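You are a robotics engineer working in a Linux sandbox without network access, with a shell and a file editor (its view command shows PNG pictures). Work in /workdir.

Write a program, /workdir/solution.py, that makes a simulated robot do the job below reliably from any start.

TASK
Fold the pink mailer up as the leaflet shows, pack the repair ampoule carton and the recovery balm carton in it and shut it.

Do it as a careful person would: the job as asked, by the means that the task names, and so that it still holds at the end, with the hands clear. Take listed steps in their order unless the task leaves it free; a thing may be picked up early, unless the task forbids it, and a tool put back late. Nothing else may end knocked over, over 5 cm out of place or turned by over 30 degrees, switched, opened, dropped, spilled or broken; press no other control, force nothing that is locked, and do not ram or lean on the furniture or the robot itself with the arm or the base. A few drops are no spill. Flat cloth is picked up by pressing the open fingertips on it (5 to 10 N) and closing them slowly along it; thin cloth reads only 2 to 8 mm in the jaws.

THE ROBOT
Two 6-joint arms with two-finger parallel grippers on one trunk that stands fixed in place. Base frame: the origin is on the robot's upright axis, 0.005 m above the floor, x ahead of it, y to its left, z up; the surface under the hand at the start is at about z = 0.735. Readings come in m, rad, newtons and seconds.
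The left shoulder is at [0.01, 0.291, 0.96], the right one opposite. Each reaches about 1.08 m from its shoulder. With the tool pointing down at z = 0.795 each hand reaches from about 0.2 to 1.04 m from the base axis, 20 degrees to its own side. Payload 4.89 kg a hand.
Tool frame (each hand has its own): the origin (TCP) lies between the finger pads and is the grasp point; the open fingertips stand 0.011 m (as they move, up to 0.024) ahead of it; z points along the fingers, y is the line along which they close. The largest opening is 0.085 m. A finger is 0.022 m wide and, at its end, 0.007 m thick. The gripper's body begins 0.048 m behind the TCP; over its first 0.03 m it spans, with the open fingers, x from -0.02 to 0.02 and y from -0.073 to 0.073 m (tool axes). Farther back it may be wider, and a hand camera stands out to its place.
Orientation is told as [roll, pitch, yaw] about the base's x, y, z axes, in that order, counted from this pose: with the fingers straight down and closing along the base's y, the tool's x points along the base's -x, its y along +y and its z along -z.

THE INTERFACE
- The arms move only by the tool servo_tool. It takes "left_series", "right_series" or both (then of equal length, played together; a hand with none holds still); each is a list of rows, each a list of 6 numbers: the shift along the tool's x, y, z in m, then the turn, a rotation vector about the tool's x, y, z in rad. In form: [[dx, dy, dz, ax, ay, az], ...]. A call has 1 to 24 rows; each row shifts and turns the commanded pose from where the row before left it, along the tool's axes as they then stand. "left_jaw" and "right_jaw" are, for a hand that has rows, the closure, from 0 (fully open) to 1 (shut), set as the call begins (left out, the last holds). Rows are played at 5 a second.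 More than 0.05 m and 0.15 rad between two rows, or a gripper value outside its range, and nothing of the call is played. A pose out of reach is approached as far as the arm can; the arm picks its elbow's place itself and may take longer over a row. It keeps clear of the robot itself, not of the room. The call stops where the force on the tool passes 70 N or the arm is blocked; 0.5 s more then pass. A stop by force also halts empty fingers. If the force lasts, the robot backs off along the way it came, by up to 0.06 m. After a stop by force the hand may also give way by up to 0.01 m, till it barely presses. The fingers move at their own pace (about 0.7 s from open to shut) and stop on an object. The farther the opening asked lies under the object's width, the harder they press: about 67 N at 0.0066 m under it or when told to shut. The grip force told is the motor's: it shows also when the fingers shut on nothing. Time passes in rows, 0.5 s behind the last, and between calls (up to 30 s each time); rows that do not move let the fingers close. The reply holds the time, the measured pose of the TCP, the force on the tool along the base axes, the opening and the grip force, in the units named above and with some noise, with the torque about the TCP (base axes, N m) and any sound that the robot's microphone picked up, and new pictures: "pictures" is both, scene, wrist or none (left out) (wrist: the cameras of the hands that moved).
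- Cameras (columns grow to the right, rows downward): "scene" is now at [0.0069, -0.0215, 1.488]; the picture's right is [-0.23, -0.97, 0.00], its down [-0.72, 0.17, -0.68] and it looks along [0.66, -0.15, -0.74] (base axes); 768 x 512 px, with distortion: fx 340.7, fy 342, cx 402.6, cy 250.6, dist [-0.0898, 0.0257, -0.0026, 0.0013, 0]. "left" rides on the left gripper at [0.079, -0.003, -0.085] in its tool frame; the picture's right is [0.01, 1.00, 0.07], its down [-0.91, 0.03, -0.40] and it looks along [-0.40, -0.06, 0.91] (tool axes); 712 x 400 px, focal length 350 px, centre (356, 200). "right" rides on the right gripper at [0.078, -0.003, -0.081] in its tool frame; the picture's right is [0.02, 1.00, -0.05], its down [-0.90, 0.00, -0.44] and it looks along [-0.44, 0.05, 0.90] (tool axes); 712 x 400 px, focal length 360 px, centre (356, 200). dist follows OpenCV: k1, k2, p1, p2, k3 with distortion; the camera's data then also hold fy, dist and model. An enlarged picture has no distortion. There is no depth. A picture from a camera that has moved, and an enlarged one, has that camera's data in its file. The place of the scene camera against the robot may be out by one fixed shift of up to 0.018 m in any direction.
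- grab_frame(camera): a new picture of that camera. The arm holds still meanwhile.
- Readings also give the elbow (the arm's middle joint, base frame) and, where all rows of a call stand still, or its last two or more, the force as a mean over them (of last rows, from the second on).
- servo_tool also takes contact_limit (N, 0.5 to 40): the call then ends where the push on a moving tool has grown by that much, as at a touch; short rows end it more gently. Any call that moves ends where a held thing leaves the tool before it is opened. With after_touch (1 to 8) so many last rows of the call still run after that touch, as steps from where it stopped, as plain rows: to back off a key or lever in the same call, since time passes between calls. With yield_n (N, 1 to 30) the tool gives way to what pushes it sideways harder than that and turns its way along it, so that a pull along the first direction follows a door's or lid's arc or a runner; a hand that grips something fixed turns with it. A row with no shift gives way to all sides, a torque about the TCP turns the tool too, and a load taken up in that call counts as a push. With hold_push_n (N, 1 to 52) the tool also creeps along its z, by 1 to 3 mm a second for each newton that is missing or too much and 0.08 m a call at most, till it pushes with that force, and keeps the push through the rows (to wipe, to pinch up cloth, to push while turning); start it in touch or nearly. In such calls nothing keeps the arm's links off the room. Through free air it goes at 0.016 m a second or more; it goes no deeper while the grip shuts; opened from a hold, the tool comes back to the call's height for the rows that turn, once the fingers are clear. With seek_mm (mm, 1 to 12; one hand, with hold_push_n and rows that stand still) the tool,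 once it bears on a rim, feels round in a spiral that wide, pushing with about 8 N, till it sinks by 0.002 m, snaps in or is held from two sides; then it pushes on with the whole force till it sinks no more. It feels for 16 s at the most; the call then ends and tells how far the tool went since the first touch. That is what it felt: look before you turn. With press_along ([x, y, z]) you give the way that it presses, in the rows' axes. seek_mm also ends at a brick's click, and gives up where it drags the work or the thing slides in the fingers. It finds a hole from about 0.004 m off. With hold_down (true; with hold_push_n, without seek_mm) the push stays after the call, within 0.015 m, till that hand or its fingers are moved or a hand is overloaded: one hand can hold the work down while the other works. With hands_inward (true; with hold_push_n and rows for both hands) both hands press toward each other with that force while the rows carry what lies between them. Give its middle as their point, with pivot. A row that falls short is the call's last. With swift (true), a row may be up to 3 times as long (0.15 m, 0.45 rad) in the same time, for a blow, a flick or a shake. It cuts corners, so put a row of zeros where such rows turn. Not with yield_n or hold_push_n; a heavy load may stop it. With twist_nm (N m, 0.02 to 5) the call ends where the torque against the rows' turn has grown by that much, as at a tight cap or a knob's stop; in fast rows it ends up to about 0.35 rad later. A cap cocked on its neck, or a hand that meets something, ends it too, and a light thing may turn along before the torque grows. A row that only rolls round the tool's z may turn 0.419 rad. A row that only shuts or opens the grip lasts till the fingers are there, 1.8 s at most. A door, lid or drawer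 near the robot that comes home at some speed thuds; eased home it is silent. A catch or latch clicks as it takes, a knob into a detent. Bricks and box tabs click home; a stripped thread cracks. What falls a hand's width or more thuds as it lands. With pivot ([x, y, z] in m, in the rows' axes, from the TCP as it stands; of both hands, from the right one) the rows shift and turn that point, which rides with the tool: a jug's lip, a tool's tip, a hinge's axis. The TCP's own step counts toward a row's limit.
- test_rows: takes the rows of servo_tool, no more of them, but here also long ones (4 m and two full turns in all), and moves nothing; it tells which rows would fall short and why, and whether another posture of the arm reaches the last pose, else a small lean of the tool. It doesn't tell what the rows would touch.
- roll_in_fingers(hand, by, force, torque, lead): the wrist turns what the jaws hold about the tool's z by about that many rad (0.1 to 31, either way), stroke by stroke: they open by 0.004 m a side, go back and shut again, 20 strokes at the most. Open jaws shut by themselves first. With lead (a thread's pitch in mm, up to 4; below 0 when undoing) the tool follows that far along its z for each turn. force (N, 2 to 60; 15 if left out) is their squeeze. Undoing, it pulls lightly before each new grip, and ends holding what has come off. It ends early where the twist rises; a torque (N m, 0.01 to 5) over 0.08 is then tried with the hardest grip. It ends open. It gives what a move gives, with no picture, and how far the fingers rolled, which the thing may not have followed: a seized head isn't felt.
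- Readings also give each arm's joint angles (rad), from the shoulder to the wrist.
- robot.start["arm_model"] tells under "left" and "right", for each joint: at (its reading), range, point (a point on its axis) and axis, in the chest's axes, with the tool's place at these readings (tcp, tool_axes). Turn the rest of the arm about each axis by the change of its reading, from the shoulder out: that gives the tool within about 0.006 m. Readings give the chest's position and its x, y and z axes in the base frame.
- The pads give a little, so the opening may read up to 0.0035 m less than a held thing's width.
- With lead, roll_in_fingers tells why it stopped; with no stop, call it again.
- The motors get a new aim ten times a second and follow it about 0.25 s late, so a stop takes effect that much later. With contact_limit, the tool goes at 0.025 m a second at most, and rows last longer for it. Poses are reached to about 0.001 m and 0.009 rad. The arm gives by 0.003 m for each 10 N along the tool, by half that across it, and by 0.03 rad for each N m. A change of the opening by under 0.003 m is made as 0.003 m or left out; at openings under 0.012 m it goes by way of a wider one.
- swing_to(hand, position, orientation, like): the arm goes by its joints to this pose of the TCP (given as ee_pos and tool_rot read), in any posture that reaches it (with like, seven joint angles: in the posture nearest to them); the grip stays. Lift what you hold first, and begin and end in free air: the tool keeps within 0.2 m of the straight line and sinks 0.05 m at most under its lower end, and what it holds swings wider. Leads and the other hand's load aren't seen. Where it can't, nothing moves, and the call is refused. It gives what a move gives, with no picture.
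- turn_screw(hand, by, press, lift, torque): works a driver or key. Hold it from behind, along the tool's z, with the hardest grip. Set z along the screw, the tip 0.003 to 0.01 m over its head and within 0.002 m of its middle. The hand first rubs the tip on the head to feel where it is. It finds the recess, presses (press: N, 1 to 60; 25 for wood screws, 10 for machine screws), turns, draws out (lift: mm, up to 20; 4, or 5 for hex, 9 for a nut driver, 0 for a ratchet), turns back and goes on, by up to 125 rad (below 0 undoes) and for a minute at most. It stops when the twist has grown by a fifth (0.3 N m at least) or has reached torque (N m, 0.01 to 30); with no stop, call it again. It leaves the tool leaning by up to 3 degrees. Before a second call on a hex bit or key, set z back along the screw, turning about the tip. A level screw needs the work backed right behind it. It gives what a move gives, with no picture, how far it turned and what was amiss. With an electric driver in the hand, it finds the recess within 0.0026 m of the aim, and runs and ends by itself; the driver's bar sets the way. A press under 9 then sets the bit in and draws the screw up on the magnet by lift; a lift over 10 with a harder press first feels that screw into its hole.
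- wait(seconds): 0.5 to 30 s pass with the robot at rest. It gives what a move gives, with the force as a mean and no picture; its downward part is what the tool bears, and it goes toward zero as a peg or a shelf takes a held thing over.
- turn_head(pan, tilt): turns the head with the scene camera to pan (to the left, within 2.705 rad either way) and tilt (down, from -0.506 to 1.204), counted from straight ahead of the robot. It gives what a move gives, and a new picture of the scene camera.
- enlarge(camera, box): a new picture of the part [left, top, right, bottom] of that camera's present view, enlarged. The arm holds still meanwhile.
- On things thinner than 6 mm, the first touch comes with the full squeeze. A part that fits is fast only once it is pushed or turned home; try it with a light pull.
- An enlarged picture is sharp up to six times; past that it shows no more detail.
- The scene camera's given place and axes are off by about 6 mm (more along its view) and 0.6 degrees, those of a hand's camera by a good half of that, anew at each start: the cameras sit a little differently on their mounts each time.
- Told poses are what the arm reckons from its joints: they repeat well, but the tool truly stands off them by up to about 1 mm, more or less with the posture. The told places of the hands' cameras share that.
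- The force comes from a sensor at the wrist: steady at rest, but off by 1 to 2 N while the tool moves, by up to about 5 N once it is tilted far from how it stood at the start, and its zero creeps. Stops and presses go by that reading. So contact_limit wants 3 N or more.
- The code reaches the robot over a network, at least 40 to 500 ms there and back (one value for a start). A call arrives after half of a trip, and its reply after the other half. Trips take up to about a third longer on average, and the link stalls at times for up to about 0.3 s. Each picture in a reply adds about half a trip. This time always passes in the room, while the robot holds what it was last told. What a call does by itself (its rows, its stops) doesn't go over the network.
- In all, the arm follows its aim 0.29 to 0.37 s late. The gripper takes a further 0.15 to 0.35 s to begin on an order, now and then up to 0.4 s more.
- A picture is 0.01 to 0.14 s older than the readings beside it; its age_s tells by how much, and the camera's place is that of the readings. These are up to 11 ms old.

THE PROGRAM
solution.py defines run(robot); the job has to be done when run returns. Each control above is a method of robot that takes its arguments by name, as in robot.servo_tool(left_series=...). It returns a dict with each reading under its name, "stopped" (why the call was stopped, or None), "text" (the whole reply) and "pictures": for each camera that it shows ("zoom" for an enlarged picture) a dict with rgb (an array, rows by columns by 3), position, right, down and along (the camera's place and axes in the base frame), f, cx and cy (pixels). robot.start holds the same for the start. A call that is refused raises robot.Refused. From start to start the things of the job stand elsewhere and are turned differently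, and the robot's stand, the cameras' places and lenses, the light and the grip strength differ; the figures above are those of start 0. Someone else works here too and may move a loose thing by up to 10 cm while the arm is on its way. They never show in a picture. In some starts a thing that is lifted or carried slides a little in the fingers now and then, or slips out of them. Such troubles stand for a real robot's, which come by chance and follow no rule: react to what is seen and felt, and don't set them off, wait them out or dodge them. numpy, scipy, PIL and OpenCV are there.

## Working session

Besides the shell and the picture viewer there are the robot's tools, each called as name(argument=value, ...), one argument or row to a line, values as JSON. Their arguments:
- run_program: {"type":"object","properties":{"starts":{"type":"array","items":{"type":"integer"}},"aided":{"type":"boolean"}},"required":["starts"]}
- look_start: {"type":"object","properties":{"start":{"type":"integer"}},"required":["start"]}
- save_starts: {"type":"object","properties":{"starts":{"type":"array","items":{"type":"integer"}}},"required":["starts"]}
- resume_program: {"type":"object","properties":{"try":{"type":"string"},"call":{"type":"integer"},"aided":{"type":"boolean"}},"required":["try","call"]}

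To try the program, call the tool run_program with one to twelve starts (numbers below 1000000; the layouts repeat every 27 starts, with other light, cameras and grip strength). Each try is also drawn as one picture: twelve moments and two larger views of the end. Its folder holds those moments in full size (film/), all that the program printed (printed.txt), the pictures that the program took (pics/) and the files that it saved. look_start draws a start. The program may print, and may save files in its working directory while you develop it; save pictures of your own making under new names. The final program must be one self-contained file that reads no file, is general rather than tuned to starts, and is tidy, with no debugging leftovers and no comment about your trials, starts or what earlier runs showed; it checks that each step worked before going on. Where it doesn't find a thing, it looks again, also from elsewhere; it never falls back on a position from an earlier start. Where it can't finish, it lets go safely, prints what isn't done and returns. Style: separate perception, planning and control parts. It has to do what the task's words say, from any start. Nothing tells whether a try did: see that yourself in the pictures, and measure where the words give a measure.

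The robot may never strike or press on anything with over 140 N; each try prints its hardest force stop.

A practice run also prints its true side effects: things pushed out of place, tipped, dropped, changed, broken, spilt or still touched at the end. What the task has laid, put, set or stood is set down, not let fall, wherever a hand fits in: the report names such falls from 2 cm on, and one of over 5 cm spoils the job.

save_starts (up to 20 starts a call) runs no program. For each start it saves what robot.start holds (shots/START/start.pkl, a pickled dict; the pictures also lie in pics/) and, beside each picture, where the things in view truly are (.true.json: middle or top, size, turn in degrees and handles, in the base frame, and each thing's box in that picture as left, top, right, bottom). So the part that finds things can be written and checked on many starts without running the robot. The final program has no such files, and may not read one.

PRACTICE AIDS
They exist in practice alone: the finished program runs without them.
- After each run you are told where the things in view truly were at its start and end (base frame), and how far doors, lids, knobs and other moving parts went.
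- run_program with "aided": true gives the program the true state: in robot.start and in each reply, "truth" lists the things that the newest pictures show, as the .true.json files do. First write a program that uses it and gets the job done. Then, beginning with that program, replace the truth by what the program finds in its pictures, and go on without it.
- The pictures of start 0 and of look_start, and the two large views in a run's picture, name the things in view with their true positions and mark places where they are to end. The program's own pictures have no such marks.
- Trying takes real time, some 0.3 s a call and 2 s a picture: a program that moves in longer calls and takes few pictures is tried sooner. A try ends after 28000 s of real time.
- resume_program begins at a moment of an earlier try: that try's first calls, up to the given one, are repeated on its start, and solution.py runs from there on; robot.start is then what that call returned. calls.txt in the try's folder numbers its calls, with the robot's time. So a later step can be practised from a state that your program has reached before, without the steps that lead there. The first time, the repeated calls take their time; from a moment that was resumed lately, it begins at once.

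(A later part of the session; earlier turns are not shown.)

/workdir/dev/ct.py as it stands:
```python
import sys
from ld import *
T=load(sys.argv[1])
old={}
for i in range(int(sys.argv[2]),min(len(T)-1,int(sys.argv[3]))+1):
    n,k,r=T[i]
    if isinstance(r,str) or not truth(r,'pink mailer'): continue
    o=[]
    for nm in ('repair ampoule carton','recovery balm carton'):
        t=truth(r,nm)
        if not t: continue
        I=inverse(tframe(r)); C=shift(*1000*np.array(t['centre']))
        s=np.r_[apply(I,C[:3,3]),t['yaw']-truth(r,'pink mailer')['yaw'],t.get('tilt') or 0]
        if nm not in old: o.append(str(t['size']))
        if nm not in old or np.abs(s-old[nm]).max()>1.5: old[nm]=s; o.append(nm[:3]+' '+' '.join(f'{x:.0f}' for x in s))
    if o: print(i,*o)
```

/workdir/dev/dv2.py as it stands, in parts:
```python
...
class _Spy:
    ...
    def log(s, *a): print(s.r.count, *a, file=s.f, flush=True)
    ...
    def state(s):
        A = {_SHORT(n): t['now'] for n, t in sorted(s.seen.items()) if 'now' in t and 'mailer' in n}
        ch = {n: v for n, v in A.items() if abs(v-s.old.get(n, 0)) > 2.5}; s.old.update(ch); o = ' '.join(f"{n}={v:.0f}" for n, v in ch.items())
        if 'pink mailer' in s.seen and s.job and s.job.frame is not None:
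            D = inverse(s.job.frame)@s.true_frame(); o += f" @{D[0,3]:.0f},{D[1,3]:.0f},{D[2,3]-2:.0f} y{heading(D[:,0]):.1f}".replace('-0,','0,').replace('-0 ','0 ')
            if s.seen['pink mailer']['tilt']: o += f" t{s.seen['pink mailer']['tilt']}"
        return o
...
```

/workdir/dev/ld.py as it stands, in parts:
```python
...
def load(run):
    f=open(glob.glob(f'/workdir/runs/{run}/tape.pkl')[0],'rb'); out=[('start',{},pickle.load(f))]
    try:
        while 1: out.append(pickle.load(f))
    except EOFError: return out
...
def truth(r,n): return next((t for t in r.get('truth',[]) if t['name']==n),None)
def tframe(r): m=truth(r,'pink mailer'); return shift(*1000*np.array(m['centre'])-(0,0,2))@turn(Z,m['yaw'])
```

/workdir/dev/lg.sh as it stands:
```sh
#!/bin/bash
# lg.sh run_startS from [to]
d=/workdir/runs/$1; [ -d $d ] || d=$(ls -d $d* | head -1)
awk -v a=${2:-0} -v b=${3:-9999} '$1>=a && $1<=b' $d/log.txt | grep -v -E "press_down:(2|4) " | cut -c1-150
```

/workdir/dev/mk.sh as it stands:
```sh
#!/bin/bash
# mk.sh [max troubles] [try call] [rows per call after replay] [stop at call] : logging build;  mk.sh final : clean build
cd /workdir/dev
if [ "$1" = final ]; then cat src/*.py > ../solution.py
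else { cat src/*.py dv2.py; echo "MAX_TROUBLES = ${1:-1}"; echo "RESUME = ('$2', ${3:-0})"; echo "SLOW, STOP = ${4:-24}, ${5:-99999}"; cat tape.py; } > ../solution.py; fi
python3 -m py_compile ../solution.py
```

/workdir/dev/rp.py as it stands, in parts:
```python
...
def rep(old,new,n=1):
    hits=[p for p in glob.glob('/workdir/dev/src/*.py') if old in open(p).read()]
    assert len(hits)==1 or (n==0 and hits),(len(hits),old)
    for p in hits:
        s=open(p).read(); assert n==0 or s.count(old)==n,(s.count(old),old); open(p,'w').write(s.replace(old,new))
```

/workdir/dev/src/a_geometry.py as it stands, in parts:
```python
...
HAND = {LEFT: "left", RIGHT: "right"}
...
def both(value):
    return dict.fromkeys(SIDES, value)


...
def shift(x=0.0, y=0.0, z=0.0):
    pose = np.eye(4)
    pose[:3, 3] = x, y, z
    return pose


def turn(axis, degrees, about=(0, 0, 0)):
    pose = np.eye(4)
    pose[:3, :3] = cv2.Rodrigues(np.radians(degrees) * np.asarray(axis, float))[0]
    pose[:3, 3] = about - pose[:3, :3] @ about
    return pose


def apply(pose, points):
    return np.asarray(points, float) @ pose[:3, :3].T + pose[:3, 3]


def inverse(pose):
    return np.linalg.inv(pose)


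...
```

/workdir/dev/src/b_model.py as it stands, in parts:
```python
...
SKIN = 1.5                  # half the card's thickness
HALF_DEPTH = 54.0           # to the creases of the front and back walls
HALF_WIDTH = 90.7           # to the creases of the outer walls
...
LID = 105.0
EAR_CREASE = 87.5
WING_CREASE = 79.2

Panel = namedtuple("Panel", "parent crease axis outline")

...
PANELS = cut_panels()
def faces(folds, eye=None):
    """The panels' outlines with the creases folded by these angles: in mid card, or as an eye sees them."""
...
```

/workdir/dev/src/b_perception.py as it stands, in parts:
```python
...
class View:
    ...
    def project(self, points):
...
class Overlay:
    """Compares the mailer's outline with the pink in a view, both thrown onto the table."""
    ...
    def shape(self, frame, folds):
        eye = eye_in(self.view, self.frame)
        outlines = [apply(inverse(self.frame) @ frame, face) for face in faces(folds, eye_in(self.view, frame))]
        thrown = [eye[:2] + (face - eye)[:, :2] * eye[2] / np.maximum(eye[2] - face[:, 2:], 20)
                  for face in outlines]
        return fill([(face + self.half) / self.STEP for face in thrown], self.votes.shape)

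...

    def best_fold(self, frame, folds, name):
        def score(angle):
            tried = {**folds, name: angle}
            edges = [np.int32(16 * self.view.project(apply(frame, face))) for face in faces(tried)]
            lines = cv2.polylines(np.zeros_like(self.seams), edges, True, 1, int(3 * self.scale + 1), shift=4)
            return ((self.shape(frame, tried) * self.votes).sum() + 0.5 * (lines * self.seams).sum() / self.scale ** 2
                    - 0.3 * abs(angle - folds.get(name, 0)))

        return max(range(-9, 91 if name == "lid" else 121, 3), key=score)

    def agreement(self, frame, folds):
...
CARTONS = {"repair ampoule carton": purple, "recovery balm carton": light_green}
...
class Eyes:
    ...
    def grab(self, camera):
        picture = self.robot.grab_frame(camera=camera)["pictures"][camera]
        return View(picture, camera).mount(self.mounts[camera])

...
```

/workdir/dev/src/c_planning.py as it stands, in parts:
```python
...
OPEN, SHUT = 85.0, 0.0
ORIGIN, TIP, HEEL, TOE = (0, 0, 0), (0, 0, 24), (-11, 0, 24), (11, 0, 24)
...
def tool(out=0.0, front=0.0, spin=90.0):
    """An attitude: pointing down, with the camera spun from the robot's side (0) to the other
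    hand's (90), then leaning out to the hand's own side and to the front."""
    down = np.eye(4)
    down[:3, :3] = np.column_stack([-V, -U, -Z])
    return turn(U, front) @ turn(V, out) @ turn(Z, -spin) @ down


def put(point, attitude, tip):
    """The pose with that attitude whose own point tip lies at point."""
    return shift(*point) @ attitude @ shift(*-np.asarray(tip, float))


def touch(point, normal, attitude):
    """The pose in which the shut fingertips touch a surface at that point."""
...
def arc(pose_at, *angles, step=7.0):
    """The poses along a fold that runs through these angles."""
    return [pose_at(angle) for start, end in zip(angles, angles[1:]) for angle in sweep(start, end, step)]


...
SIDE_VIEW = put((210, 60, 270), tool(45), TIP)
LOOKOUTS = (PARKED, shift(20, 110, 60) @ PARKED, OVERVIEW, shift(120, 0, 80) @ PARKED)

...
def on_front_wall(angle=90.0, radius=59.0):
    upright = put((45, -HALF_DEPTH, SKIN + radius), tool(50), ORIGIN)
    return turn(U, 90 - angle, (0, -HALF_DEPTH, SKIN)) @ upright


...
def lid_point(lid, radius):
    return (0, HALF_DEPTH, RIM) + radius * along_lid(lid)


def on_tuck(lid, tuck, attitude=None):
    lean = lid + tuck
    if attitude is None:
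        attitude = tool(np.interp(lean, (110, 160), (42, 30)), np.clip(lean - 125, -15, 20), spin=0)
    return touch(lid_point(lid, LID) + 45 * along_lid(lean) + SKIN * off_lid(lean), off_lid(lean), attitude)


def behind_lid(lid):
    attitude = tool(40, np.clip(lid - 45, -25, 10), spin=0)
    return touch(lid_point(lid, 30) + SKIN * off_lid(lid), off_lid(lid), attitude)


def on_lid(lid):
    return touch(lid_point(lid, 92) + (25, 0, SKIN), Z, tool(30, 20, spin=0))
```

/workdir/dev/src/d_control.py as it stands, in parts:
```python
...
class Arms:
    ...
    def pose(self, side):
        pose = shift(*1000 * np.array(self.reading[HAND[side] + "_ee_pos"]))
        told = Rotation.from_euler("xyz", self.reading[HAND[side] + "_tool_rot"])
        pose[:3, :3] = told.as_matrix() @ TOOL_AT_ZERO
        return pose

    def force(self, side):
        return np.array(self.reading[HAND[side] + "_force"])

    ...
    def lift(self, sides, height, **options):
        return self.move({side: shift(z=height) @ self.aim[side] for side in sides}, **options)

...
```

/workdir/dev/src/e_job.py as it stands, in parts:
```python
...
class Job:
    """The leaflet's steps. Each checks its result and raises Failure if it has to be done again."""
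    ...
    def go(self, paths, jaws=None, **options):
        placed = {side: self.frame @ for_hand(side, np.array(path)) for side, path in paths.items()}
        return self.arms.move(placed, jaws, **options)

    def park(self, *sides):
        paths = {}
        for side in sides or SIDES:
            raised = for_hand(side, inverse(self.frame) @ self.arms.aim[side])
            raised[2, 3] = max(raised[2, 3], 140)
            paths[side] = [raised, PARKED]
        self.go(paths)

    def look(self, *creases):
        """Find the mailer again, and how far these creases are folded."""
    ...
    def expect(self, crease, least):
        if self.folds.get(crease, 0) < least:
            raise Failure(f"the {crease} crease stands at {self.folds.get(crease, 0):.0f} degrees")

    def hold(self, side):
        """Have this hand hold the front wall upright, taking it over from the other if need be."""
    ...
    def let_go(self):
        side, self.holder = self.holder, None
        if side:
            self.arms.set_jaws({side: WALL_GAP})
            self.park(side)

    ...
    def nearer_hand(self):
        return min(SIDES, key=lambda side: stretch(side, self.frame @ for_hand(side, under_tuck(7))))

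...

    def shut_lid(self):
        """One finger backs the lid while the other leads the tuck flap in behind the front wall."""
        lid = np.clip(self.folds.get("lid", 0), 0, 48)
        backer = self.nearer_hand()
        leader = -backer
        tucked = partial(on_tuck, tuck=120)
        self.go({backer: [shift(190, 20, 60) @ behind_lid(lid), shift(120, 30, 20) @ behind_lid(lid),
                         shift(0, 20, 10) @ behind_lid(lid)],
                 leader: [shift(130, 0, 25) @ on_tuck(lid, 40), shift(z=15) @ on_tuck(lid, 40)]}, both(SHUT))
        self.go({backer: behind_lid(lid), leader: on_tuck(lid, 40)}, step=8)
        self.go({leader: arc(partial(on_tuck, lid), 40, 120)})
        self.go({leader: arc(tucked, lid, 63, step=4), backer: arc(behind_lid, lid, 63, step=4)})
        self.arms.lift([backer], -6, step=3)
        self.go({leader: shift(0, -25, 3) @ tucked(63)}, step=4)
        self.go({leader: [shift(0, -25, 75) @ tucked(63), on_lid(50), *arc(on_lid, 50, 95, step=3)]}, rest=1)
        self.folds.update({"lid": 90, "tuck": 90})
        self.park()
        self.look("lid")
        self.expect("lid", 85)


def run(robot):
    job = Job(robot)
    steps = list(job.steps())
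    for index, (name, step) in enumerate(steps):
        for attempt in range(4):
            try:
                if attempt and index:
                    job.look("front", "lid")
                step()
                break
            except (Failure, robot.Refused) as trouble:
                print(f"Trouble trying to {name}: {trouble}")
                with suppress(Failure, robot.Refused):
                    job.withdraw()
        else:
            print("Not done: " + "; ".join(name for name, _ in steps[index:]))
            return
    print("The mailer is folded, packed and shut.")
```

resume_program(
  try="039_start11",
  call=130,
  aided=true,
)

```text
start 11: the program ran to its end; ended at 361 s after 22 calls; force stops 0; side effects: none; picture: runs/040_start11/film.png
truly, at the start (base frame, m): pink mailer middle [0.668, 0.162, 0.75], turned -51.0 degrees; repair ampoule carton middle [0.653, 0.434, 0.758], turned -43.0 degrees; pink mailer inside top [0.671, 0.165, 0.752], turned -51.0 degrees; recovery balm carton middle [0.777, -0.161, 0.758], turned -92.0 degrees; pink mailer left inner wall middle [0.547, 0.311, 0.75], turned to 0.0 degrees (shut 90.0, open 0.0); pink mailer right front ear middle [0.673, 0.023, 0.75], turned to -0.0 degrees (shut 90.0, open 0.0); pink mailer left wall top middle [0.568, 0.284, 0.75], turned to 0.0 degrees (shut 90.0, open 0.0); pink mailer left outer wall middle [0.59, 0.257, 0.75], turned to -0.0 degrees (shut 90.0, open 0.0); pink mailer right inner wall middle [0.788, 0.014, 0.75], turned to 0.0 degrees (shut 90.0, open 0.0); pink mailer right wall top middle [0.767, 0.04, 0.75], turned to 0.0 degrees (shut 90.0, open 0.0); pink mailer left front ear middle [0.532, 0.196, 0.75], turned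 to -0.0 degrees (shut 90.0, open 0.0); pink mailer left back ear middle [0.663, 0.302, 0.75], turned to 0.0 degrees (shut 90.0, open 0.0); pink mailer right outer wall middle [0.745, 0.067, 0.75], turned to -0.0 degrees (shut 90.0, open 0.0); pink mailer front wall middle [0.601, 0.109, 0.75], turned to 0.0 degrees (shut 90.0, open 0.0); pink mailer left lid wing middle [0.734, 0.349, 0.75], turned to 0.0 degrees (shut 90.0, open 0.0); pink mailer back wall middle [0.734, 0.216, 0.75], turned to -0.0 degrees (shut 90.0, open 0.0)
truly, at the end (base frame, m): pink mailer middle [0.647, -0.072, 0.75], turned -87.0 degrees; repair ampoule carton middle [0.653, 0.434, 0.758], turned -43.0 degrees; pink mailer inside top [0.651, -0.072, 0.752], turned -87.0 degrees; recovery balm carton middle [0.777, -0.161, 0.758], turned -92.0 degrees; pink mailer left front ear middle [0.591, 0.019, 0.788], turned to 74.3 degrees (shut 90.0, open 0.0); pink mailer left outer wall middle [0.641, 0.04, 0.773], turned to 46.8 degrees (shut 90.0, open 0.0); pink mailer left wall top middle [0.64, 0.064, 0.799], turned to 1.3 degrees (shut 90.0, open 0.0); pink mailer left back ear middle [0.688, 0.021, 0.787], turned to 80.2 degrees (shut 90.0, open 0.0); pink mailer left inner wall middle [0.639, 0.086, 0.825], turned to 1.3 degrees (shut 90.0, open 0.0); pink mailer front wall middle [0.576, -0.076, 0.776], turned to 56.6 degrees (shut 90.0, open 0.0); pink mailer back wall middle [0.714, -0.069, 0.779], turned to 64.5 degrees (shut 90.0, open 0.0); pink mailer left lid wing middle [0.741, 0.034, 0.857], turned to 14.7 degrees (shut 90.0, open 0.0); pink mailer lid middle [0.751, -0.067, 0.854], turned to -0.9 degrees (shut 90.0, open 0.0); pink mailer right front ear middle [0.6, -0.166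, 0.788], turned to 80.3 degrees (shut 90.0, open 0.0); pink mailer right back ear middle [0.697, -0.162, 0.787], turned to 78.0 degrees (shut 90.0, open 0.0); pink mailer right outer wall middle [0.652, -0.187, 0.77], turned to 39.7 degrees (shut 90.0, open 0.0)
truly, parts that move: pink mailer left inner wall turns from 90 (shut) to 0 (open) degrees: 0 at the start, -4.4 to 6.8 on the way, 1.3 at the end; pink mailer right front ear turns from 90 (shut) to 0 (open) degrees: -0 at the start, -0 to 143.3 on the way, 80.3 at the end; pink mailer left wall top turns from 90 (shut) to 0 (open) degrees: 0 at the start, -3.2 to 7.8 on the way, 1.3 at the end; pink mailer left outer wall turns from 90 (shut) to 0 (open) degrees: -0 at the start, -0.1 to 93.1 on the way, 46.8 at the end; pink mailer right inner wall turns from 90 (shut) to 0 (open) degrees: 0 at the start, 0 to 7.1 on the way, 1.3 at the end; pink mailer right wall top turns from 90 (shut) to 0 (open) degrees: 0 at the start, 0 to 8 on the way, 1.2 at the end; pink mailer left front ear turns from 90 (shut) to 0 (open) degrees: -0 at the start, -0 to 145.1 on the way, 74.3 at the end; pink mailer left back ear turns from 90 (shut) to 0 (open) degrees: 0 at the start, -1 to 142.3 on the way, 80.2 at the end
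```

```bash
cd /workdir/dev; ./lg.sh 040 128 160
```

```text
128 k_inner_wall:10 r0,0,10 w26 BW=86 LOW=40 RBE=89 @0,0,1 y0.2 
129 let_go:3 l1,-1,4 w30 r-1,0,10 w26  @-1,0,0 y0.0 
130 park:6 l0,0,2 w30 r0,0,10 w27 L=-3 @-1,0,0 y-0.0 
131 k_inner_wall:14 l0,-1,2 w0 r-1,-1,10 w27  @-1,0,0 y-0.0 
132 k_inner_wall:14 l0,-1,3 w0 r-1,-1,10 w27  @-1,0,0 y-0.0 
133 k_inner_wall:14 l0,-1,3 w0 r-1,0,10 w27  @-1,0,0 y0.0 
134 k_inner_wall:14 l-1,-1,3 w0 r-2,0,9 w26  @-1,0,0 y0.4 
135 k_inner_wall:14 l0,-2,3 w0 r-2,0,9 w27 ROW=40 @-1,0,0 y0.3 
136 k_inner_wall:14 l0,-1,2 w0 r-2,0,9 w26  @-1,0,0 y0.3 
137 k_inner_wall:14 l-1,-2,3 w0 r-2,0,10 w27 LOW=48 @-1,0,0 y0.3 
138 k_inner_wall:14 l0,-2,3 w0 r-2,0,9 w27 LBE=86 LOW=59 @-1,0,0 y0.6 
139 k_inner_wall:14 l-3,-2,4 w0 r0,0,9 w27 LFE=88 LOW=68 RFE=88 @0,0,3 y0.6 t2 
140 k_inner_wall:14 l-4,-1,4 w0 r1,0,9 w27 LIW=-4 LOW=72 LWT=-3 RBE=107 RFE=103 @7,0,12 y0.6 t8 
141 k_inner_wall:14 l0,-1,3 w0 r-1,0,9 w27 LIW=-0 LOW=59 LWT=0 @6,0,11 y0.6 t7 
142 k_inner_wall:14 l1,-2,3 w0 r-1,0,8 w27 LOW=54 RBE=104 RFE=100 @6,0,6 y0.4 t4 
143 k_inner_wall:16 l1,-1,3 w48 r-1,0,8 w27 LOW=64 @6,0,6 y0.4 t3 
144 k_inner_wall:17 l-2,-1,4 w48 r0,0,8 w27 LOW=68 RBE=112 RFE=108 @12,0,5 y0.6 t3 
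145 k_inner_wall:17 l-2,-1,3 w48 RBE=129 RFE=126 @24,0,5 y0.0 t3 
146 k_inner_wall:17 l0,-2,3 w48 BW=84 FW=86 LIW=3 LOW=75 LWT=3 @26,0,0 y0.0 
147 k_inner_wall:17 l-1,-1,3 w48 LOW=79 @26,0,0 y0.0 
148 k_inner_wall:17 l-1,-1,4 w48 LBE=88 LOW=83 @26,0,0 y0.0 
149 k_inner_wall:17 l-1,-1,3 w48 LOW=88 @26,0,0 y0.0 
150 k_inner_wall:17 l-1,-1,3 w48 LWT=6 @27,0,0 y0.1 
151 k_inner_wall:17 l0,0,2 w48 BW=72 FW=62 LBE=85 LFE=85 LOW=70 LWT=2 RBE=98 RFE=96 @77,7,0 y3.4 
152 k_inner_wall:17 l0,0,1 w48 BW=64 FW=57 LBE=80 LFE=74 LOW=47 RBE=78 RFE=80 @169,25,0 y5.4 
```

```bash
cd /workdir/dev; grep -E "Wg=" ../runs/036_start0/log.txt | head -14 | cut -c1-140;  grep -E "Wg=" ../runs/039_start1/log.txt | head -8 | cut -c1-140; ./lg.sh 039_start1 36 60 | cut -c1-120; cat dry2.py
```

```text
30 se_back_wall:10 l-2,-2,9 w0 BW=8 FW=2 L=3 RWg=11 @1,-4,10 y1.1 t8 
32 press_down:4 l-1,-1,14 w0 BW=11 RWg=28 @1,-3,3 y1.0 t2 
33 press_down:14 l-5,-9,25 w0 RWg=33 @1,-2,1 y1.3 
37 se_back_wall:13 l-1,-4,31 w0 r-1,0,0 w0 BW=98 RWg=24 @1,1,1 y1.3 
39 se_back_wall:13 l-1,-4,31 w0 r-1,0,0 w0 BW=78 RWg=21 @1,1,1 y1.3 
102 k_inner_wall:10 r0,0,11 w26 BW=85 RBE=96 RWg=6 @2,1,1 y0.6 
113 k_inner_wall:20 l1,0,-2 w12 r2,-1,10 w26 RWg=3 @1,0,3 y0.4 t1 
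121 k_inner_wall:27 l0,1,0 w26 r0,0,8 w27 RWg=1 @-1,0,1 y0.4 
124 k_inner_wall:32 r0,0,0 w26 RBE=82 RWg=8 @1,2,1 y2.4 
194 pinch_wing:7 r0,0,0 w70 BW=90 RWg=144 @1,-1,1 y0.2 
196 pinch_wing:9 r-1,0,0 w9 RWg=172 @1,0,1 y-0.1 
197 release_wing:1 r-1,0,0 w70 RWg=131 @1,0,1 y-0.1 
198 release_wing:2 r-1,1,0 w70 RWg=92 @1,-1,1 y-0.1 
199 pinch_wing:7 r0,0,0 w70 RWg=144 @1,-1,1 y-0.2 
39 se_back_wall:16 l0,2,4 w0 r2,-2,22 w0 BW=103 LWg=20 L=4 @5,-4,1 y-2.6 
41 se_back_wall:16 l-1,2,4 w0 r3,-3,22 w0 BW=82 LWg=18 @5,-4,1 y-2.6 
43 se_back_wall:17 l0,2,4 w0 r0,-2,-1 w0 BW=64 LWg=15 L=1 @4,-6,1 y-2.4 
210 pinch_wing:7 r3,-1,0 w71 RWg=139 @0,0,1 y0.8 
211 pinch_wing:8 r2,0,-1 w31 L=-1 RWg=143 @0,-1,1 y-0.0 
212 pinch_wing:9 r2,-1,0 w10 RWg=170 @1,-1,1 y-0.2 
213 release_wing:1 r3,-1,0 w70 RWg=128 @0,0,1 y-0.2 
214 release_wing:2 r2,-1,0 w70 RWg=91 @0,-1,1 y0.1 
36 press_down:14 r-1,-1,22 w0  @3,-7,1 y-1.6 
37 press_down:14 r-2,-3,22 w0  @3,-7,1 y-1.6 
38 se_back_wall:16 l0,1,4 w0 r0,-4,22 w0 BW=28 L=1 @5,-4,1 y-2.1 
39 se_back_wall:16 l0,2,4 w0 r2,-2,22 w0 BW=103 LWg=20 L=4 @5,-4,1 y-2.6 
40 se_back_wall:16 l0,2,4 w0 r3,-2,22 w0 BW=93 @5,-4,1 y-2.6 
41 se_back_wall:16 l-1,2,4 w0 r3,-3,22 w0 BW=82 LWg=18 @5,-4,1 y-2.6 
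42 se_back_wall:16 l-1,2,4 w0 r3,-2,22 w0 BW=72 @5,-4,1 y-2.6 
43 se_back_wall:17 l0,2,4 w0 r0,-2,-1 w0 BW=64 LWg=15 L=1 @4,-6,1 y-2.4 
44 park:6 l1,0,1 w0 r0,0,0 w0  @4,-6,1 y-2.4 
45 LOOK back:65 lwing:14 tuck:4  @0,0,1 y0.5
46 e_front_wall:5 l0,1,3 w0  @0,0,1 y0.5 
47 e_front_wall:6 l1,1,3 w0  @0,0,1 y0.5 
50 press_down:14 l2,-1,21 w0  @0,1,1 y0.4 
51 press_down:14 l1,0,28 w0  @0,1,1 y0.4 
52 e_front_wall:8 l1,0,28 w0 r0,-4,-1 w0  @0,1,1 y0.4 
53 e_front_wall:9 l1,2,27 w0 r1,-3,0 w0 FW=72 @0,2,1 y0.9 
54 e_front_wall:9 l1,3,27 w0 r1,-1,-1 w0 FW=48 @0,2,1 y0.9 
55 e_front_wall:10 l0,1,3 w0  @-1,1,1 y1.0 
56 park:6 l1,1,1 w0 r0,0,-1 w0  @-1,1,1 y0.9 
57 LOOK back:58 lid:3 front:50  @0,4,1 y0.5
58 hold:8 r1,-1,0 w30  @0,4,1 y0.5 
59 hold:9 r2,-1,0 w30  @0,4,1 y0.5 
60 hold:10 r1,-1,2 w3  @0,3,1 y0.1 
from dry import *
import ld
ld.within_reach0=ld.within_reach; ld.within_reach=lambda s,p,spare=0:p
recs={s:collect(lambda j:(setattr(j,'nearer_hand',lambda s=s:s),setattr(j,'carry',lambda f:None))) for s in SIDES}
R={}
for y in (-250,-120,0,120,200):
  for yaw in (-15,0,15):
    for dist in (510,590,660):
        F=place(yaw,dist,y,70); e=F@shift(y=-70)
        P,sw=work_place(e,[apply(F,(-330,90,0)),apply(F,(330,90,0))]); G=P@shift(y=10)@turn(Z,sw)
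        s0=min(SIDES,key=lambda side: stretch(side,P@for_hand(side,under_wing(150)))); out={}
        for name,tr,moved,_ in recs[s0]:
            H=P if name.startswith(('raise back','raise front')) else G
            for s in moved:
                p=H@tr[s]; l=np.array([ld.within_reach0(s,x) for x in p]); lean=np.degrees(np.arccos(np.clip((l[:,:3,2]*p[:,:3,2]).sum(1),-1,1))).max()
                k=ik(s,l); q=k['q']; I=inverse(P)
                low=min(np.where(apply(I,k[p])[:,1]>-130,apply(I,k[p])[:,2],999).min() for p in ('wr1','wr2','W'))
                for tag,b,v in (('lean',lean>6.5 and 'park' not in name,lean),('near',k['d'].min()<190,k['d'].min()),('q4',q[:,4].max()>4.7,q[:,4].max()),('q5',q[:,5].min()<.2,q[:,5].min()),('q6',abs(q[:,6]).max()>2.95,abs(q[:,6]).max()),('low',low<65,low)):
                    if b: out[name.split('/')[1][-12:]+HAND[s][0]+' '+tag]=round(float(v),2)
        if out: print(y,yaw,dist,'->',round(P[1,3]),sw,HAND[s0][0],' '.join(f'{k}={v:g}' for k,v in out.items()))
```

```bash
cd /workdir/dev; cat rp.py; cp -r src old/src_039; python3 - <<'E'
from rp import rep
rep('''def behind_wing(angle):''','''def tipped_back(angle):
    return turn(U, -angle, (0, HALF_DEPTH + SKIN, 0)) @ on_front_wall()


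def behind_wing(angle):''')
rep('''        lid = np.clip(self.folds.get("lid", 0), 0, 48)
''','''        self.hold(self.nearer_hand())
        for a in range(10, 46, 5):
            self.go({self.holder: tipped_back(a)})
        self.go({self.holder: arc(tipped_back, 45, 0)})
        self.let_go()
        self.look()
        lid = np.clip(self.folds.get("lid", 0), 0, 48)
''')
E
./mk.sh 0 039_start1 240
```

```text
import glob
def rep(old,new,n=1):
    hits=[p for p in glob.glob('/workdir/dev/src/*.py') if old in open(p).read()]
    assert len(hits)==1 or (n==0 and hits),(len(hits),old)
    for p in hits:
        s=open(p).read(); assert n==0 or s.count(old)==n,(s.count(old),old); open(p,'w').write(s.replace(old,new))
```

resume_program(
  try="039_start1",
  call=240,
  aided=true,
)

```text
start 1: the program ran to its end; ended at 641 s after 24 calls; force stops 0; side effects: none; picture: runs/041_start1/film.png
truly, at the start (base frame, m): pink mailer middle [0.778, 0.111, 0.744], turned -73.0 degrees; repair ampoule carton middle [0.782, 0.454, 0.752], turned -56.0 degrees; pink mailer inside top [0.782, 0.112, 0.745], turned -73.0 degrees; recovery balm carton middle [0.91, -0.185, 0.752], turned -84.0 degrees; pink mailer left front ear middle [0.666, 0.193, 0.744], turned to -0.0 degrees (shut 90.0, open 0.0); pink mailer left inner wall middle [0.724, 0.294, 0.744], turned to 0.0 degrees (shut 90.0, open 0.0); pink mailer left wall top middle [0.734, 0.262, 0.744], turned to 0.0 degrees (shut 90.0, open 0.0); pink mailer left outer wall middle [0.744, 0.228, 0.744], turned to -0.0 degrees (shut 90.0, open 0.0); pink mailer front wall middle [0.697, 0.086, 0.744], turned to 0.0 degrees (shut 90.0, open 0.0)
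truly, at the end (base frame, m): pink mailer middle [0.757, 0.062, 0.744], turned -79.0 degrees; pink mailer inside top [0.761, 0.063, 0.745], turned -79.0 degrees; recovery balm carton middle [0.764, 0.034, 0.755], turned -78.0 degrees; pink mailer left wall top middle [0.741, 0.148, 0.807], turned to 93.3 degrees (shut 90.0, open 0.0); pink mailer right wall top middle [0.774, -0.024, 0.807], turned to 89.1 degrees (shut 90.0, open 0.0); pink mailer left lid wing middle [0.739, 0.14, 0.796], turned to 88.7 degrees (shut 90.0, open 0.0); pink mailer right front ear middle [0.744, -0.03, 0.774], turned to 89.5 degrees (shut 90.0, open 0.0); pink mailer left front ear middle [0.711, 0.142, 0.774], turned to 89.5 degrees (shut 90.0, open 0.0); pink mailer left outer wall middle [0.74, 0.152, 0.775], turned to 89.6 degrees (shut 90.0, open 0.0); pink mailer right outer wall middle [0.775, -0.027, 0.775], turned to 89.6 degrees (shut 90.0, open 0.0); pink mailer right lid wing middle [0.768, -0.011, 0.796], turned to 103.4 degrees (shut 90.0, open 0.0); pink mailer left inner wall middle [0.741, 0.145, 0.775], turned to 86.1 degrees (shut 90.0, open 0.0); pink mailer right inner wall middle [0.773, -0.02, 0.776], turned to 90.2 degrees (shut 90.0, open 0.0); pink mailer left back ear middle [0.77, 0.154, 0.773], turned to 89.5 degrees (shut 90.0, open 0.0); pink mailer right back ear middle [0.803, -0.018, 0.773], turned to 89.5 degrees (shut 90.0, open 0.0); pink mailer tuck flap middle [0.708, 0.053, 0.802], turned to 100.4 degrees (shut 90.0, open 0.0)
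truly, parts that move: pink mailer left front ear turns from 90 (shut) to 0 (open) degrees: -0 at the start, -0 to 145.9 on the way, 89.5 at the end; pink mailer left inner wall turns from 90 (shut) to 0 (open) degrees: 0 at the start, 0 to 99.5 on the way, 86.1 at the end; pink mailer left wall top turns from 90 (shut) to 0 (open) degrees: 0 at the start, 0 to 98.7 on the way, 93.3 at the end; pink mailer left outer wall turns from 90 (shut) to 0 (open) degrees: -0 at the start, -0.1 to 92.6 on the way, 89.6 at the end; pink mailer front wall turns from 90 (shut) to 0 (open) degrees: 0 at the start, -3 to 90.1 on the way, 89.9 at the end; pink mailer right wall top turns from 90 (shut) to 0 (open) degrees: 0 at the start, 0 to 98.8 on the way, 89.1 at the end; pink mailer right outer wall turns from 90 (shut) to 0 (open) degrees: -0 at the start, -0 to 93 on the way, 89.6 at the end; pink mailer right inner wall turns from 90 (shut) to 0 (open) degrees: 0 at the start, 0 to 99.2 on the way, 90.2 at the end
Trouble trying to shut the lid: the lid crease stands at 56 degrees
at call 264
```

```bash
cd /workdir/dev; ./lg.sh 041 240 290; python3 ct.py 041_start1 240 290; python3 - <<'E'
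from ld import *
T=load('041_start1')
for i in range(243,254):
    r=T[i][2]; F=tframe(r); a=truth(r,'pink mailer')['tilt']; F=F@shift(z=2)@turn(U,-a)
    print(i,a,[apply(inverse(F),1000*np.array(truth(r,n)['centre'])).round(1) for n in CARTONS])
E
```

```text
240 LOOK lwing:86 rwing:98 tuck:60  @0,0,1 y0.4
241 hold:8 l0,0,3 w31  @0,3,1 y-1.6 
242 hold:9 l1,1,5 w31  @0,5,1 y-2.2 
243 hold:10 l1,1,5 w3 LWg=91 @-1,0,1 y-0.5 
244 shut_lid:4 l0,0,3 w3  @-2,1,10 y-0.1 t10 
245 shut_lid:4 l0,0,2 w3  @-1,2,15 y-0.3 t15 
246 shut_lid:4 l0,0,3 w3  @-2,4,20 y0.1 t20 
247 shut_lid:4 l0,-1,2 w3  @-2,6,24 y0.1 t25 
248 shut_lid:4 l-1,-1,2 w3  @-2,8,28 y-0.0 t30 
249 shut_lid:4 l0,-1,3 w3  @-2,11,32 y0.1 t35 
250 shut_lid:4 l-1,-1,3 w3  @-2,14,35 y0.1 t40 
251 shut_lid:4 l-1,-1,3 w3  @-2,17,40 y0.1 t45 
252 shut_lid:5 l0,1,3 w3  @-2,-1,1 y-0.2 
253 let_go:3 l0,1,4 w30  @-2,1,1 y-0.8 
254 park:6 l1,0,2 w30 LWg=87 @0,3,1 y-1.6 
255 LOOK   @0,0,1 y0.7
256 shut_lid:12 l-1,-1,3 w0 r2,0,0 w0  @0,0,1 y0.7 
257 shut_lid:15 l0,-1,3 w0 r2,0,0 w0  @-1,-1,1 y0.7 
258 shut_lid:16 r2,-1,5 w0 L=13 TF=109 @0,9,1 y1.7 
259 shut_lid:17 l1,4,7 w0 r0,-3,0 w0 L=62 TF=115 @-1,5,1 y2.7 
260 shut_lid:18 l1,2,12 w0 L=66 TF=111 @-1,8,1 y2.8 
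261 shut_lid:19 l1,0,8 w0 r1,-1,0 w0 L=72 TF=103 @-1,8,1 y2.8 
262 shut_lid:20 r1,-5,40 w0 L=79 TF=99 @0,8,1 y2.7 
263 park:6 l1,0,1 w0 r1,0,0 w0  @1,7,1 y2.7 
264 LOOK lid:56 tuck:90  @0,1,1 y-0.7
264 TROUBLE the lid crease stands at 56 degrees
240 [0.049, 0.096, 0.019] rep -29 -3 13 -1 0 [0.042, 0.101, 0.019] rec 47 -2 13 1 0
244 rep -29 -1 14 -1 10 rec 48 1 13 0 10
245 rep -28 0 13 -1 15 rec 48 5 12 0 15
246 rep -29 8 11 -1 20 rec 48 5 11 0 20
247 rep -29 9 10 -1 25 rec 48 6 11 0 25
248 rep -29 10 10 -1 30 rec 47 7 11 0 30
249 rep -29 10 9 0 35 rec 47 8 9 0 35
250 rep -28 11 8 0 40 rec 48 9 9 0 40
251 rep -28 11 6 0 45 rec 48 9 8 0 45
252 rep -29 5 13 0 0 rec 48 2 13 0 0
259 rep -28 1 13 1 0 rec 47 -1 13 0 0
262 rec 44 1 12 1 0
263 rec 29 2 13 1 0
243 0 [array([-29.1,  -4. ,  11. ]), array([47.5, -1.3, 11. ])]
244 10 [array([-28.6,  -2.6,  11.7]), array([48. , -1.1, 11. ])]
245 15 [array([-28.4,  -2.4,  10.7]), array([47.8,  2.2, 10.9])]
246 20 [array([-29.1,   4.1,  11.1]), array([47.8,  1.6, 10.2])]
247 25 [array([-28.9,   4.5,  10.9]), array([48. ,  1.6, 10.7])]
248 30 [array([-28.7,   4.4,  11.8]), array([47.2,  1.7, 11.4])]
249 35 [array([-28.7,   3.9,  11.3]), array([47.4,  2.6, 10.4])]
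250 40 [array([-28.5,   4.3,  11.4]), array([47.6,  2.5, 11.2])]
251 45 [array([-28.5,   4.7,  10.3]), array([47.6,  2.2, 10.7])]
252 0 [array([-28.7,   4.6,  11. ]), array([48.2,  1.8, 11. ])]
253 0 [array([-28.7,   4.1,  11. ]), array([48.2,  2.7, 11. ])]
```

```bash
cd /workdir/dev; ./mk.sh 0 041_start1 257 2 274
```

```text
(no output)
```

resume_program(
  try="041_start1",
  call=257,
  aided=true,
)

```text
start 1: the program ran to its end; ended at 655 s after 17 calls; force stops 0; side effects: care box lid is still touched; picture: runs/042_start1/film.png
truly, at the start (base frame, m): pink mailer middle [0.778, 0.111, 0.744], turned -73.0 degrees; repair ampoule carton middle [0.782, 0.454, 0.752], turned -56.0 degrees; pink mailer inside top [0.782, 0.112, 0.745], turned -73.0 degrees; recovery balm carton middle [0.91, -0.185, 0.752], turned -84.0 degrees; pink mailer left front ear middle [0.666, 0.193, 0.744], turned to -0.0 degrees (shut 90.0, open 0.0); pink mailer left inner wall middle [0.724, 0.294, 0.744], turned to 0.0 degrees (shut 90.0, open 0.0); pink mailer left wall top middle [0.734, 0.262, 0.744], turned to 0.0 degrees (shut 90.0, open 0.0); pink mailer left outer wall middle [0.744, 0.228, 0.744], turned to -0.0 degrees (shut 90.0, open 0.0); pink mailer front wall middle [0.697, 0.086, 0.744], turned to 0.0 degrees (shut 90.0, open 0.0)
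truly, at the end (base frame, m): pink mailer middle [0.757, 0.063, 0.744], turned -79.0 degrees; repair ampoule carton middle [0.753, 0.09, 0.755], turned -78.0 degrees; pink mailer inside top [0.761, 0.064, 0.745], turned -79.0 degrees; recovery balm carton middle [0.765, 0.018, 0.755], turned -79.0 degrees; pink mailer lid middle [0.76, 0.063, 0.822], turned to 72.2 degrees (shut 90.0, open 0.0); pink mailer tuck flap middle [0.709, 0.054, 0.808], turned to 103.1 degrees (shut 90.0, open 0.0); pink mailer front wall middle [0.704, 0.053, 0.775], turned to 90.0 degrees (shut 90.0, open 0.0); pink mailer back wall middle [0.81, 0.073, 0.775], turned to 91.2 degrees (shut 90.0, open 0.0); pink mailer left lid wing middle [0.738, 0.141, 0.799], turned to 88.7 degrees (shut 90.0, open 0.0); pink mailer left wall top middle [0.741, 0.149, 0.807], turned to 93.3 degrees (shut 90.0, open 0.0); pink mailer right lid wing middle [0.767, -0.011, 0.8], turned to 103.3 degrees (shut 90.0, open 0.0); pink mailer left inner wall middle [0.741, 0.145, 0.775], turned to 86.1 degrees (shut 90.0, open 0.0); pink mailer right wall top middle [0.774, -0.023, 0.807], turned to 89.1 degrees (shut 90.0, open 0.0); pink mailer left outer wall middle [0.74, 0.152, 0.775], turned to 89.6 degrees (shut 90.0, open 0.0); pink mailer right front ear middle [0.744, -0.029, 0.774], turned to 89.5 degrees (shut 90.0, open 0.0); pink mailer right inner wall middle [0.773, -0.019, 0.776], turned to 90.2 degrees (shut 90.0, open 0.0)
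truly, parts that move: pink mailer left front ear turns from 90 (shut) to 0 (open) degrees: -0 at the start, -0 to -0 on the way, -0 at the end; pink mailer left inner wall turns from 90 (shut) to 0 (open) degrees: 0 at the start, 0 to 86.1 on the way, 86.1 at the end; pink mailer left wall top turns from 90 (shut) to 0 (open) degrees: 0 at the start, 0 to 93.3 on the way, 93.3 at the end; pink mailer left outer wall turns from 90 (shut) to 0 (open) degrees: -0 at the start, -0 to 89.6 on the way, 89.6 at the end; pink mailer front wall turns from 90 (shut) to 0 (open) degrees: 0 at the start, 0 to 90.1 on the way, 90 at the end; pink mailer left lid wing turns from 90 (shut) to 0 (open) degrees: 87 at the start, 87 to 90.9 on the way, 88.7 at the end; pink mailer right wall top turns from 90 (shut) to 0 (open) degrees: 89.1 at the start, 89.1 to 89.1 on the way, 89.1 at the end; pink mailer right lid wing turns from 90 (shut) to 0 (open) degrees: 103.6 at the start, 103.3 to 103.6 on the way, 103.3 at the end
```

```bash
cd /workdir/dev; ./lg.sh 042 256 290; python3 ct.py 042_start1 256 290
```

```text
256 shut_lid:12 l-1,-1,3 w0 r2,0,0 w0  @0,0,1 y0.7 
257 shut_lid:15 l0,-1,3 w0 r2,0,0 w0  @-1,-1,1 y0.7 
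258 shut_lid:16 r2,0,0 w0  @-1,-1,1 y0.7 
259 shut_lid:16 r1,0,0 w0 L=2 @-1,-1,1 y0.7 
260 shut_lid:16 r2,0,0 w0 TF=67 @0,-4,1 y0.7 
261 shut_lid:16 r1,0,3 w0 L=6 TF=78 @0,-6,1 y0.7 
262 shut_lid:16 r1,-1,4 w0 TF=100 @0,-5,1 y0.7 
263 shut_lid:16 r2,0,4 w0 L=12 TF=109 @0,9,1 y1.7 
264 shut_lid:17 l0,0,4 w0 r2,-1,4 w0 TF=113 @0,6,1 y1.7 
265 shut_lid:17 l-1,2,4 w0 r2,-2,4 w0 L=15 TF=115 @0,3,1 y1.9 
266 shut_lid:17 l-1,1,3 w0 r2,-2,4 w0 L=21 @0,2,1 y1.4 
267 shut_lid:17 l0,2,5 w0 r2,-3,3 w0 L=29 @-1,3,1 y1.6 
268 shut_lid:17 l0,3,5 w0 r1,-4,2 w0 L=37 @-1,3,1 y0.9 
269 shut_lid:17 l1,3,5 w0 r1,-3,2 w0 L=45 @-1,3,1 y0.9 
270 shut_lid:17 l2,3,6 w0 r0,-3,1 w0 L=54 @-1,4,1 y1.9 
271 shut_lid:17 l1,3,6 w0 r1,-3,0 w0 L=62 @0,5,1 y3.1 
272 shut_lid:18 l1,2,12 w0 L=66 TF=110 @0,7,1 y2.5 
273 shut_lid:19 l2,1,8 w0 r1,0,0 w0 L=71 TF=104 @0,7,1 y2.5 
274 shut_lid:19 l2,1,8 w0 r1,-1,0 w0  @0,7,1 y2.5 
256 [0.049, 0.096, 0.019] rep -29 4 13 0 0 [0.042, 0.101, 0.019] rec 48 2 13 0 0
270 rep -27 2 13 1 0
271 rec 46 -1 13 0 0
```

```bash
cd /workdir/dev; python3 - <<'E'
from rp import rep
import re
rep('''def tipped_back(angle):
    return turn(U, -angle, (0, HALF_DEPTH + SKIN, 0)) @ on_front_wall()


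''','''def on_lid_side(back=0.0):
    return put((57, HALF_DEPTH, 128), tool(55), TIP) @ shift(z=-back)


''')
rep('''def on_lid(lid):
    return touch(lid_point(lid, 92) + (25, 0, SKIN), Z, tool(30, 20, spin=0))
''','''def on_lid(lid):
    return touch(lid_point(lid, 92) + (25, 0, SKIN), Z, tool(30, 20, spin=0))


def beside_box(gap, tilt=0.0):
    level = touch((HALF_WIDTH + SKIN + gap, -38, 40), U, tool(60, 14))
    return turn(U, -tilt, (0, HALF_DEPTH + SKIN, 0)) @ level


def clear_of_edge(frame, edge, margin=18.0):
    corners = apply(inverse(edge) @ frame, PANELS["floor"].outline)
    return shift(*edge[:3, 1] * max(0, margin - corners[:, 1].min())) @ frame
''')
rep('''    def best_fold(self, frame, folds, name):
        def score(angle):
            tried = {**folds, name: angle}
            edges = [np.int32(16 * self.view.project(apply(frame, face))) for face in faces(tried)]
            lines = cv2.polylines(np.zeros_like(self.seams), edges, True, 1, int(3 * self.scale + 1), shift=4)
            return ((self.shape(frame, tried) * self.votes).sum() + 0.5 * (lines * self.seams).sum() / self.scale ** 2
                    - 0.3 * abs(angle - folds.get(name, 0)))

        return max(range(-9, 91 if name == "lid" else 121, 3), key=score)
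''','''    def match(self, frame, folds):
        edges = [np.int32(16 * self.view.project(apply(frame, face))) for face in faces(folds)]
        lines = cv2.polylines(np.zeros_like(self.seams), edges, True, 1, int(3 * self.scale + 1), shift=4)
        return (self.shape(frame, folds) * self.votes).sum() + 0.5 * (lines * self.seams).sum() / self.scale ** 2

    def best_fold(self, frame, folds, name):
        def score(angle):
            return self.match(frame, {**folds, name: angle}) - 0.3 * abs(angle - folds.get(name, 0))

        return max(range(-9, 121, 3), key=score)

    def best_lid(self, frame, folds):
        """The folds with the lid either sprung open or held down by its tuck flap inside the box."""
        states = [{**folds, "lid": lid, "tuck": 60 if lid < TUCKED else 179 - lid} for lid in range(0, 91, 2)]
        return max(states, key=lambda state: self.match(frame, state) + state["lid"])
''')
rep('''WING_CREASE = 79.2
''','''WING_CREASE = 79.2
TUCKED = 60                 # the lid's angle from which its tuck flap is behind the front wall
''')
s=open('src/e_job.py').read()
a=s.index('    def shut_lid(self):'); b=s.index('def run(robot):')
s=s[:a]+'''    def lead_tuck_in(self, leader):
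        """One finger backs the lid while the other leads the tuck flap in behind the front wall."""
        lid, backer = np.clip(self.folds.get("lid", 0), 0, 48), -leader
        tucked = partial(on_tuck, tuck=120)
        self.folds.update({"lid": 75, "tuck": 100})
        self.go({backer: [shift(190, 20, 60) @ behind_lid(lid), shift(120, 30, 20) @ behind_lid(lid),
                          shift(0, 20, 10) @ behind_lid(lid)],
                 leader: [shift(130, 0, 25) @ on_tuck(lid, 40), shift(z=15) @ on_tuck(lid, 40)]}, both(SHUT))
        self.go({backer: behind_lid(lid), leader: on_tuck(lid, 40)}, step=8)
        self.go({leader: arc(partial(on_tuck, lid), 40, 120)})
        self.go({leader: arc(tucked, lid, 63, step=4), backer: arc(behind_lid, lid, 63, step=4)})
        self.arms.lift([backer], -6, step=3)
        self.go({leader: shift(0, -25, 3) @ tucked(63)}, step=4)
        self.arms.lift([leader], 72)

    def press_lid(self, side, force):
        """Whether the lid went all the way down under that force."""
        self.go({side: [on_lid(45), on_lid(60)]}, {side: SHUT})
        self.go({side: arc(on_lid, 60, 96, step=3)}, contact_limit=force)
        short = self.arms.pose(side)[2, 3] - (self.frame @ on_lid(90))[2, 3]
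        self.arms.lift([side], 15, step=3)
        self.park()
        self.look()
        return short < 4

    def settle_cartons(self):
        """Tip the box back between two fingers, so that the cartons slide out from under the tuck flap."""
        self.go(both([shift(z=80) @ beside_box(25), beside_box(12)]), both(SHUT))
        self.go(both([beside_box(-3.5), *arc(partial(beside_box, -3.5), 0, 32, 0), beside_box(8)]), step=4)
        self.park()
        self.look()

    def look_at_lid(self):
        side = self.nearer_hand()
        self.go({side: LID_VIEW}, {side: OPEN})
        self.folds = Overlay(self.eyes.grab(HAND[side]), self.frame).best_lid(self.frame, self.folds)
        self.park(side)

    def shut_lid(self):
        self.hold(self.nearer_hand()) #T
        for a in range(10, 46, 5): #T
            self.go({self.holder: turn(U, -a, (0, HALF_DEPTH + SKIN, 0)) @ on_front_wall()}) #T
        self.go({self.holder: arc(lambda a: turn(U, -a, (0, HALF_DEPTH + SKIN, 0)) @ on_front_wall(), 45, 0)}) #T
        self.let_go() #T
        self.look() #T
        side = -self.nearer_hand()
        if self.folds.get("lid", 0) >= TUCKED:
            self.look_at_lid()
        if self.folds.get("lid", 0) < TUCKED:
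            self.lead_tuck_in(side)
        if not self.press_lid(side, 10):
            self.settle_cartons()
            self.press_lid(side, 30)
        self.look_at_lid()
        self.expect("lid", 84)


'''+s[b:]
open('src/e_job.py','w').write(s)
rep('''LOOKOUTS = (''','''LID_VIEW = put((210, 0, 110), tool(70), TIP)
LOOKOUTS = (''')
s=open('dv2.py').read()
s+='''_lal = Job.look_at_lid
def _lal2(self):
    _lal(self); self.arms.robot.log('LOOK LID', self.folds['lid'], 'true', self.arms.robot.seen.get('pink mailer lid', {}).get('now'))
Job.look_at_lid = _lal2
'''
open('dv2.py','w').write(s)
E
./mk.sh 0 041_start1 261
```

```text
(no output)
```

resume_program(
  try="041_start1",
  call=261,
  aided=true,
)

```text
start 1: the program ran to its end; ended at 689 s after 19 calls; force stops 0; side effects: none; picture: runs/043_start1/film.png
truly, at the start (base frame, m): pink mailer middle [0.778, 0.111, 0.744], turned -73.0 degrees; repair ampoule carton middle [0.782, 0.454, 0.752], turned -56.0 degrees; pink mailer inside top [0.782, 0.112, 0.745], turned -73.0 degrees; recovery balm carton middle [0.91, -0.185, 0.752], turned -84.0 degrees; pink mailer left front ear middle [0.666, 0.193, 0.744], turned to -0.0 degrees (shut 90.0, open 0.0); pink mailer left inner wall middle [0.724, 0.294, 0.744], turned to 0.0 degrees (shut 90.0, open 0.0); pink mailer left wall top middle [0.734, 0.262, 0.744], turned to 0.0 degrees (shut 90.0, open 0.0); pink mailer left outer wall middle [0.744, 0.228, 0.744], turned to -0.0 degrees (shut 90.0, open 0.0); pink mailer front wall middle [0.697, 0.086, 0.744], turned to 0.0 degrees (shut 90.0, open 0.0)
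truly, at the end (base frame, m): pink mailer middle [0.757, 0.062, 0.744], turned -79.0 degrees; recovery balm carton middle [0.766, 0.024, 0.755], turned -79.0 degrees; pink mailer left wall top middle [0.74, 0.148, 0.807], turned to 93.2 degrees (shut 90.0, open 0.0); pink mailer right wall top middle [0.774, -0.024, 0.807], turned to 89.1 degrees (shut 90.0, open 0.0); pink mailer left front ear middle [0.71, 0.142, 0.774], turned to 89.5 degrees (shut 90.0, open 0.0); pink mailer left lid wing middle [0.739, 0.14, 0.791], turned to 88.8 degrees (shut 90.0, open 0.0); pink mailer left outer wall middle [0.739, 0.151, 0.775], turned to 89.6 degrees (shut 90.0, open 0.0); pink mailer right outer wall middle [0.774, -0.028, 0.775], turned to 89.6 degrees (shut 90.0, open 0.0); pink mailer right lid wing middle [0.768, -0.012, 0.792], turned to 103.3 degrees (shut 90.0, open 0.0); pink mailer left inner wall middle [0.741, 0.144, 0.775], turned to 86.1 degrees (shut 90.0, open 0.0); pink mailer right inner wall middle [0.773, -0.021, 0.776], turned to 90.2 degrees (shut 90.0, open 0.0); blue plug middle [1.024, -0.312, 0.749], turned 100.0 degrees; pink mailer lid middle [0.758, 0.062, 0.814], turned to 80.6 degrees (shut 90.0, open 0.0); pink mailer tuck flap middle [0.707, 0.052, 0.794], turned to 97.9 degrees (shut 90.0, open 0.0); blue plug middle [1.03, -0.337, 0.749], turned 98.0 degrees; yellow plug middle [1.045, -0.29, 0.749], turned 100.0 degrees
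truly, parts that move: pink mailer left front ear turns from 90 (shut) to 0 (open) degrees: -0 at the start, -0 to 90 on the way, 89.5 at the end; pink mailer left inner wall turns from 90 (shut) to 0 (open) degrees: 0 at the start, 0 to 86.1 on the way, 86.1 at the end; pink mailer left wall top turns from 90 (shut) to 0 (open) degrees: 0 at the start, 0 to 93.3 on the way, 93.2 at the end; pink mailer left outer wall turns from 90 (shut) to 0 (open) degrees: -0 at the start, -0 to 90.4 on the way, 89.6 at the end; pink mailer front wall turns from 90 (shut) to 0 (open) degrees: 0 at the start, 0 to 90.1 on the way, 89.8 at the end; pink mailer lid turns from 90 (shut) to 0 (open) degrees: -0.6 at the start, -0.6 to 81.5 on the way, 80.6 at the end; pink mailer tuck flap turns from 90 (shut) to 0 (open) degrees: 57.4 at the start, 57.4 to 114.6 on the way, 97.9 at the end; pink mailer back wall turns from 90 (shut) to 0 (open) degrees: 89.7 at the start, 89.7 to 91.2 on the way, 91.1 at the end
Trouble trying to shut the lid: the lid crease stands at 82 degrees
at call 280
```

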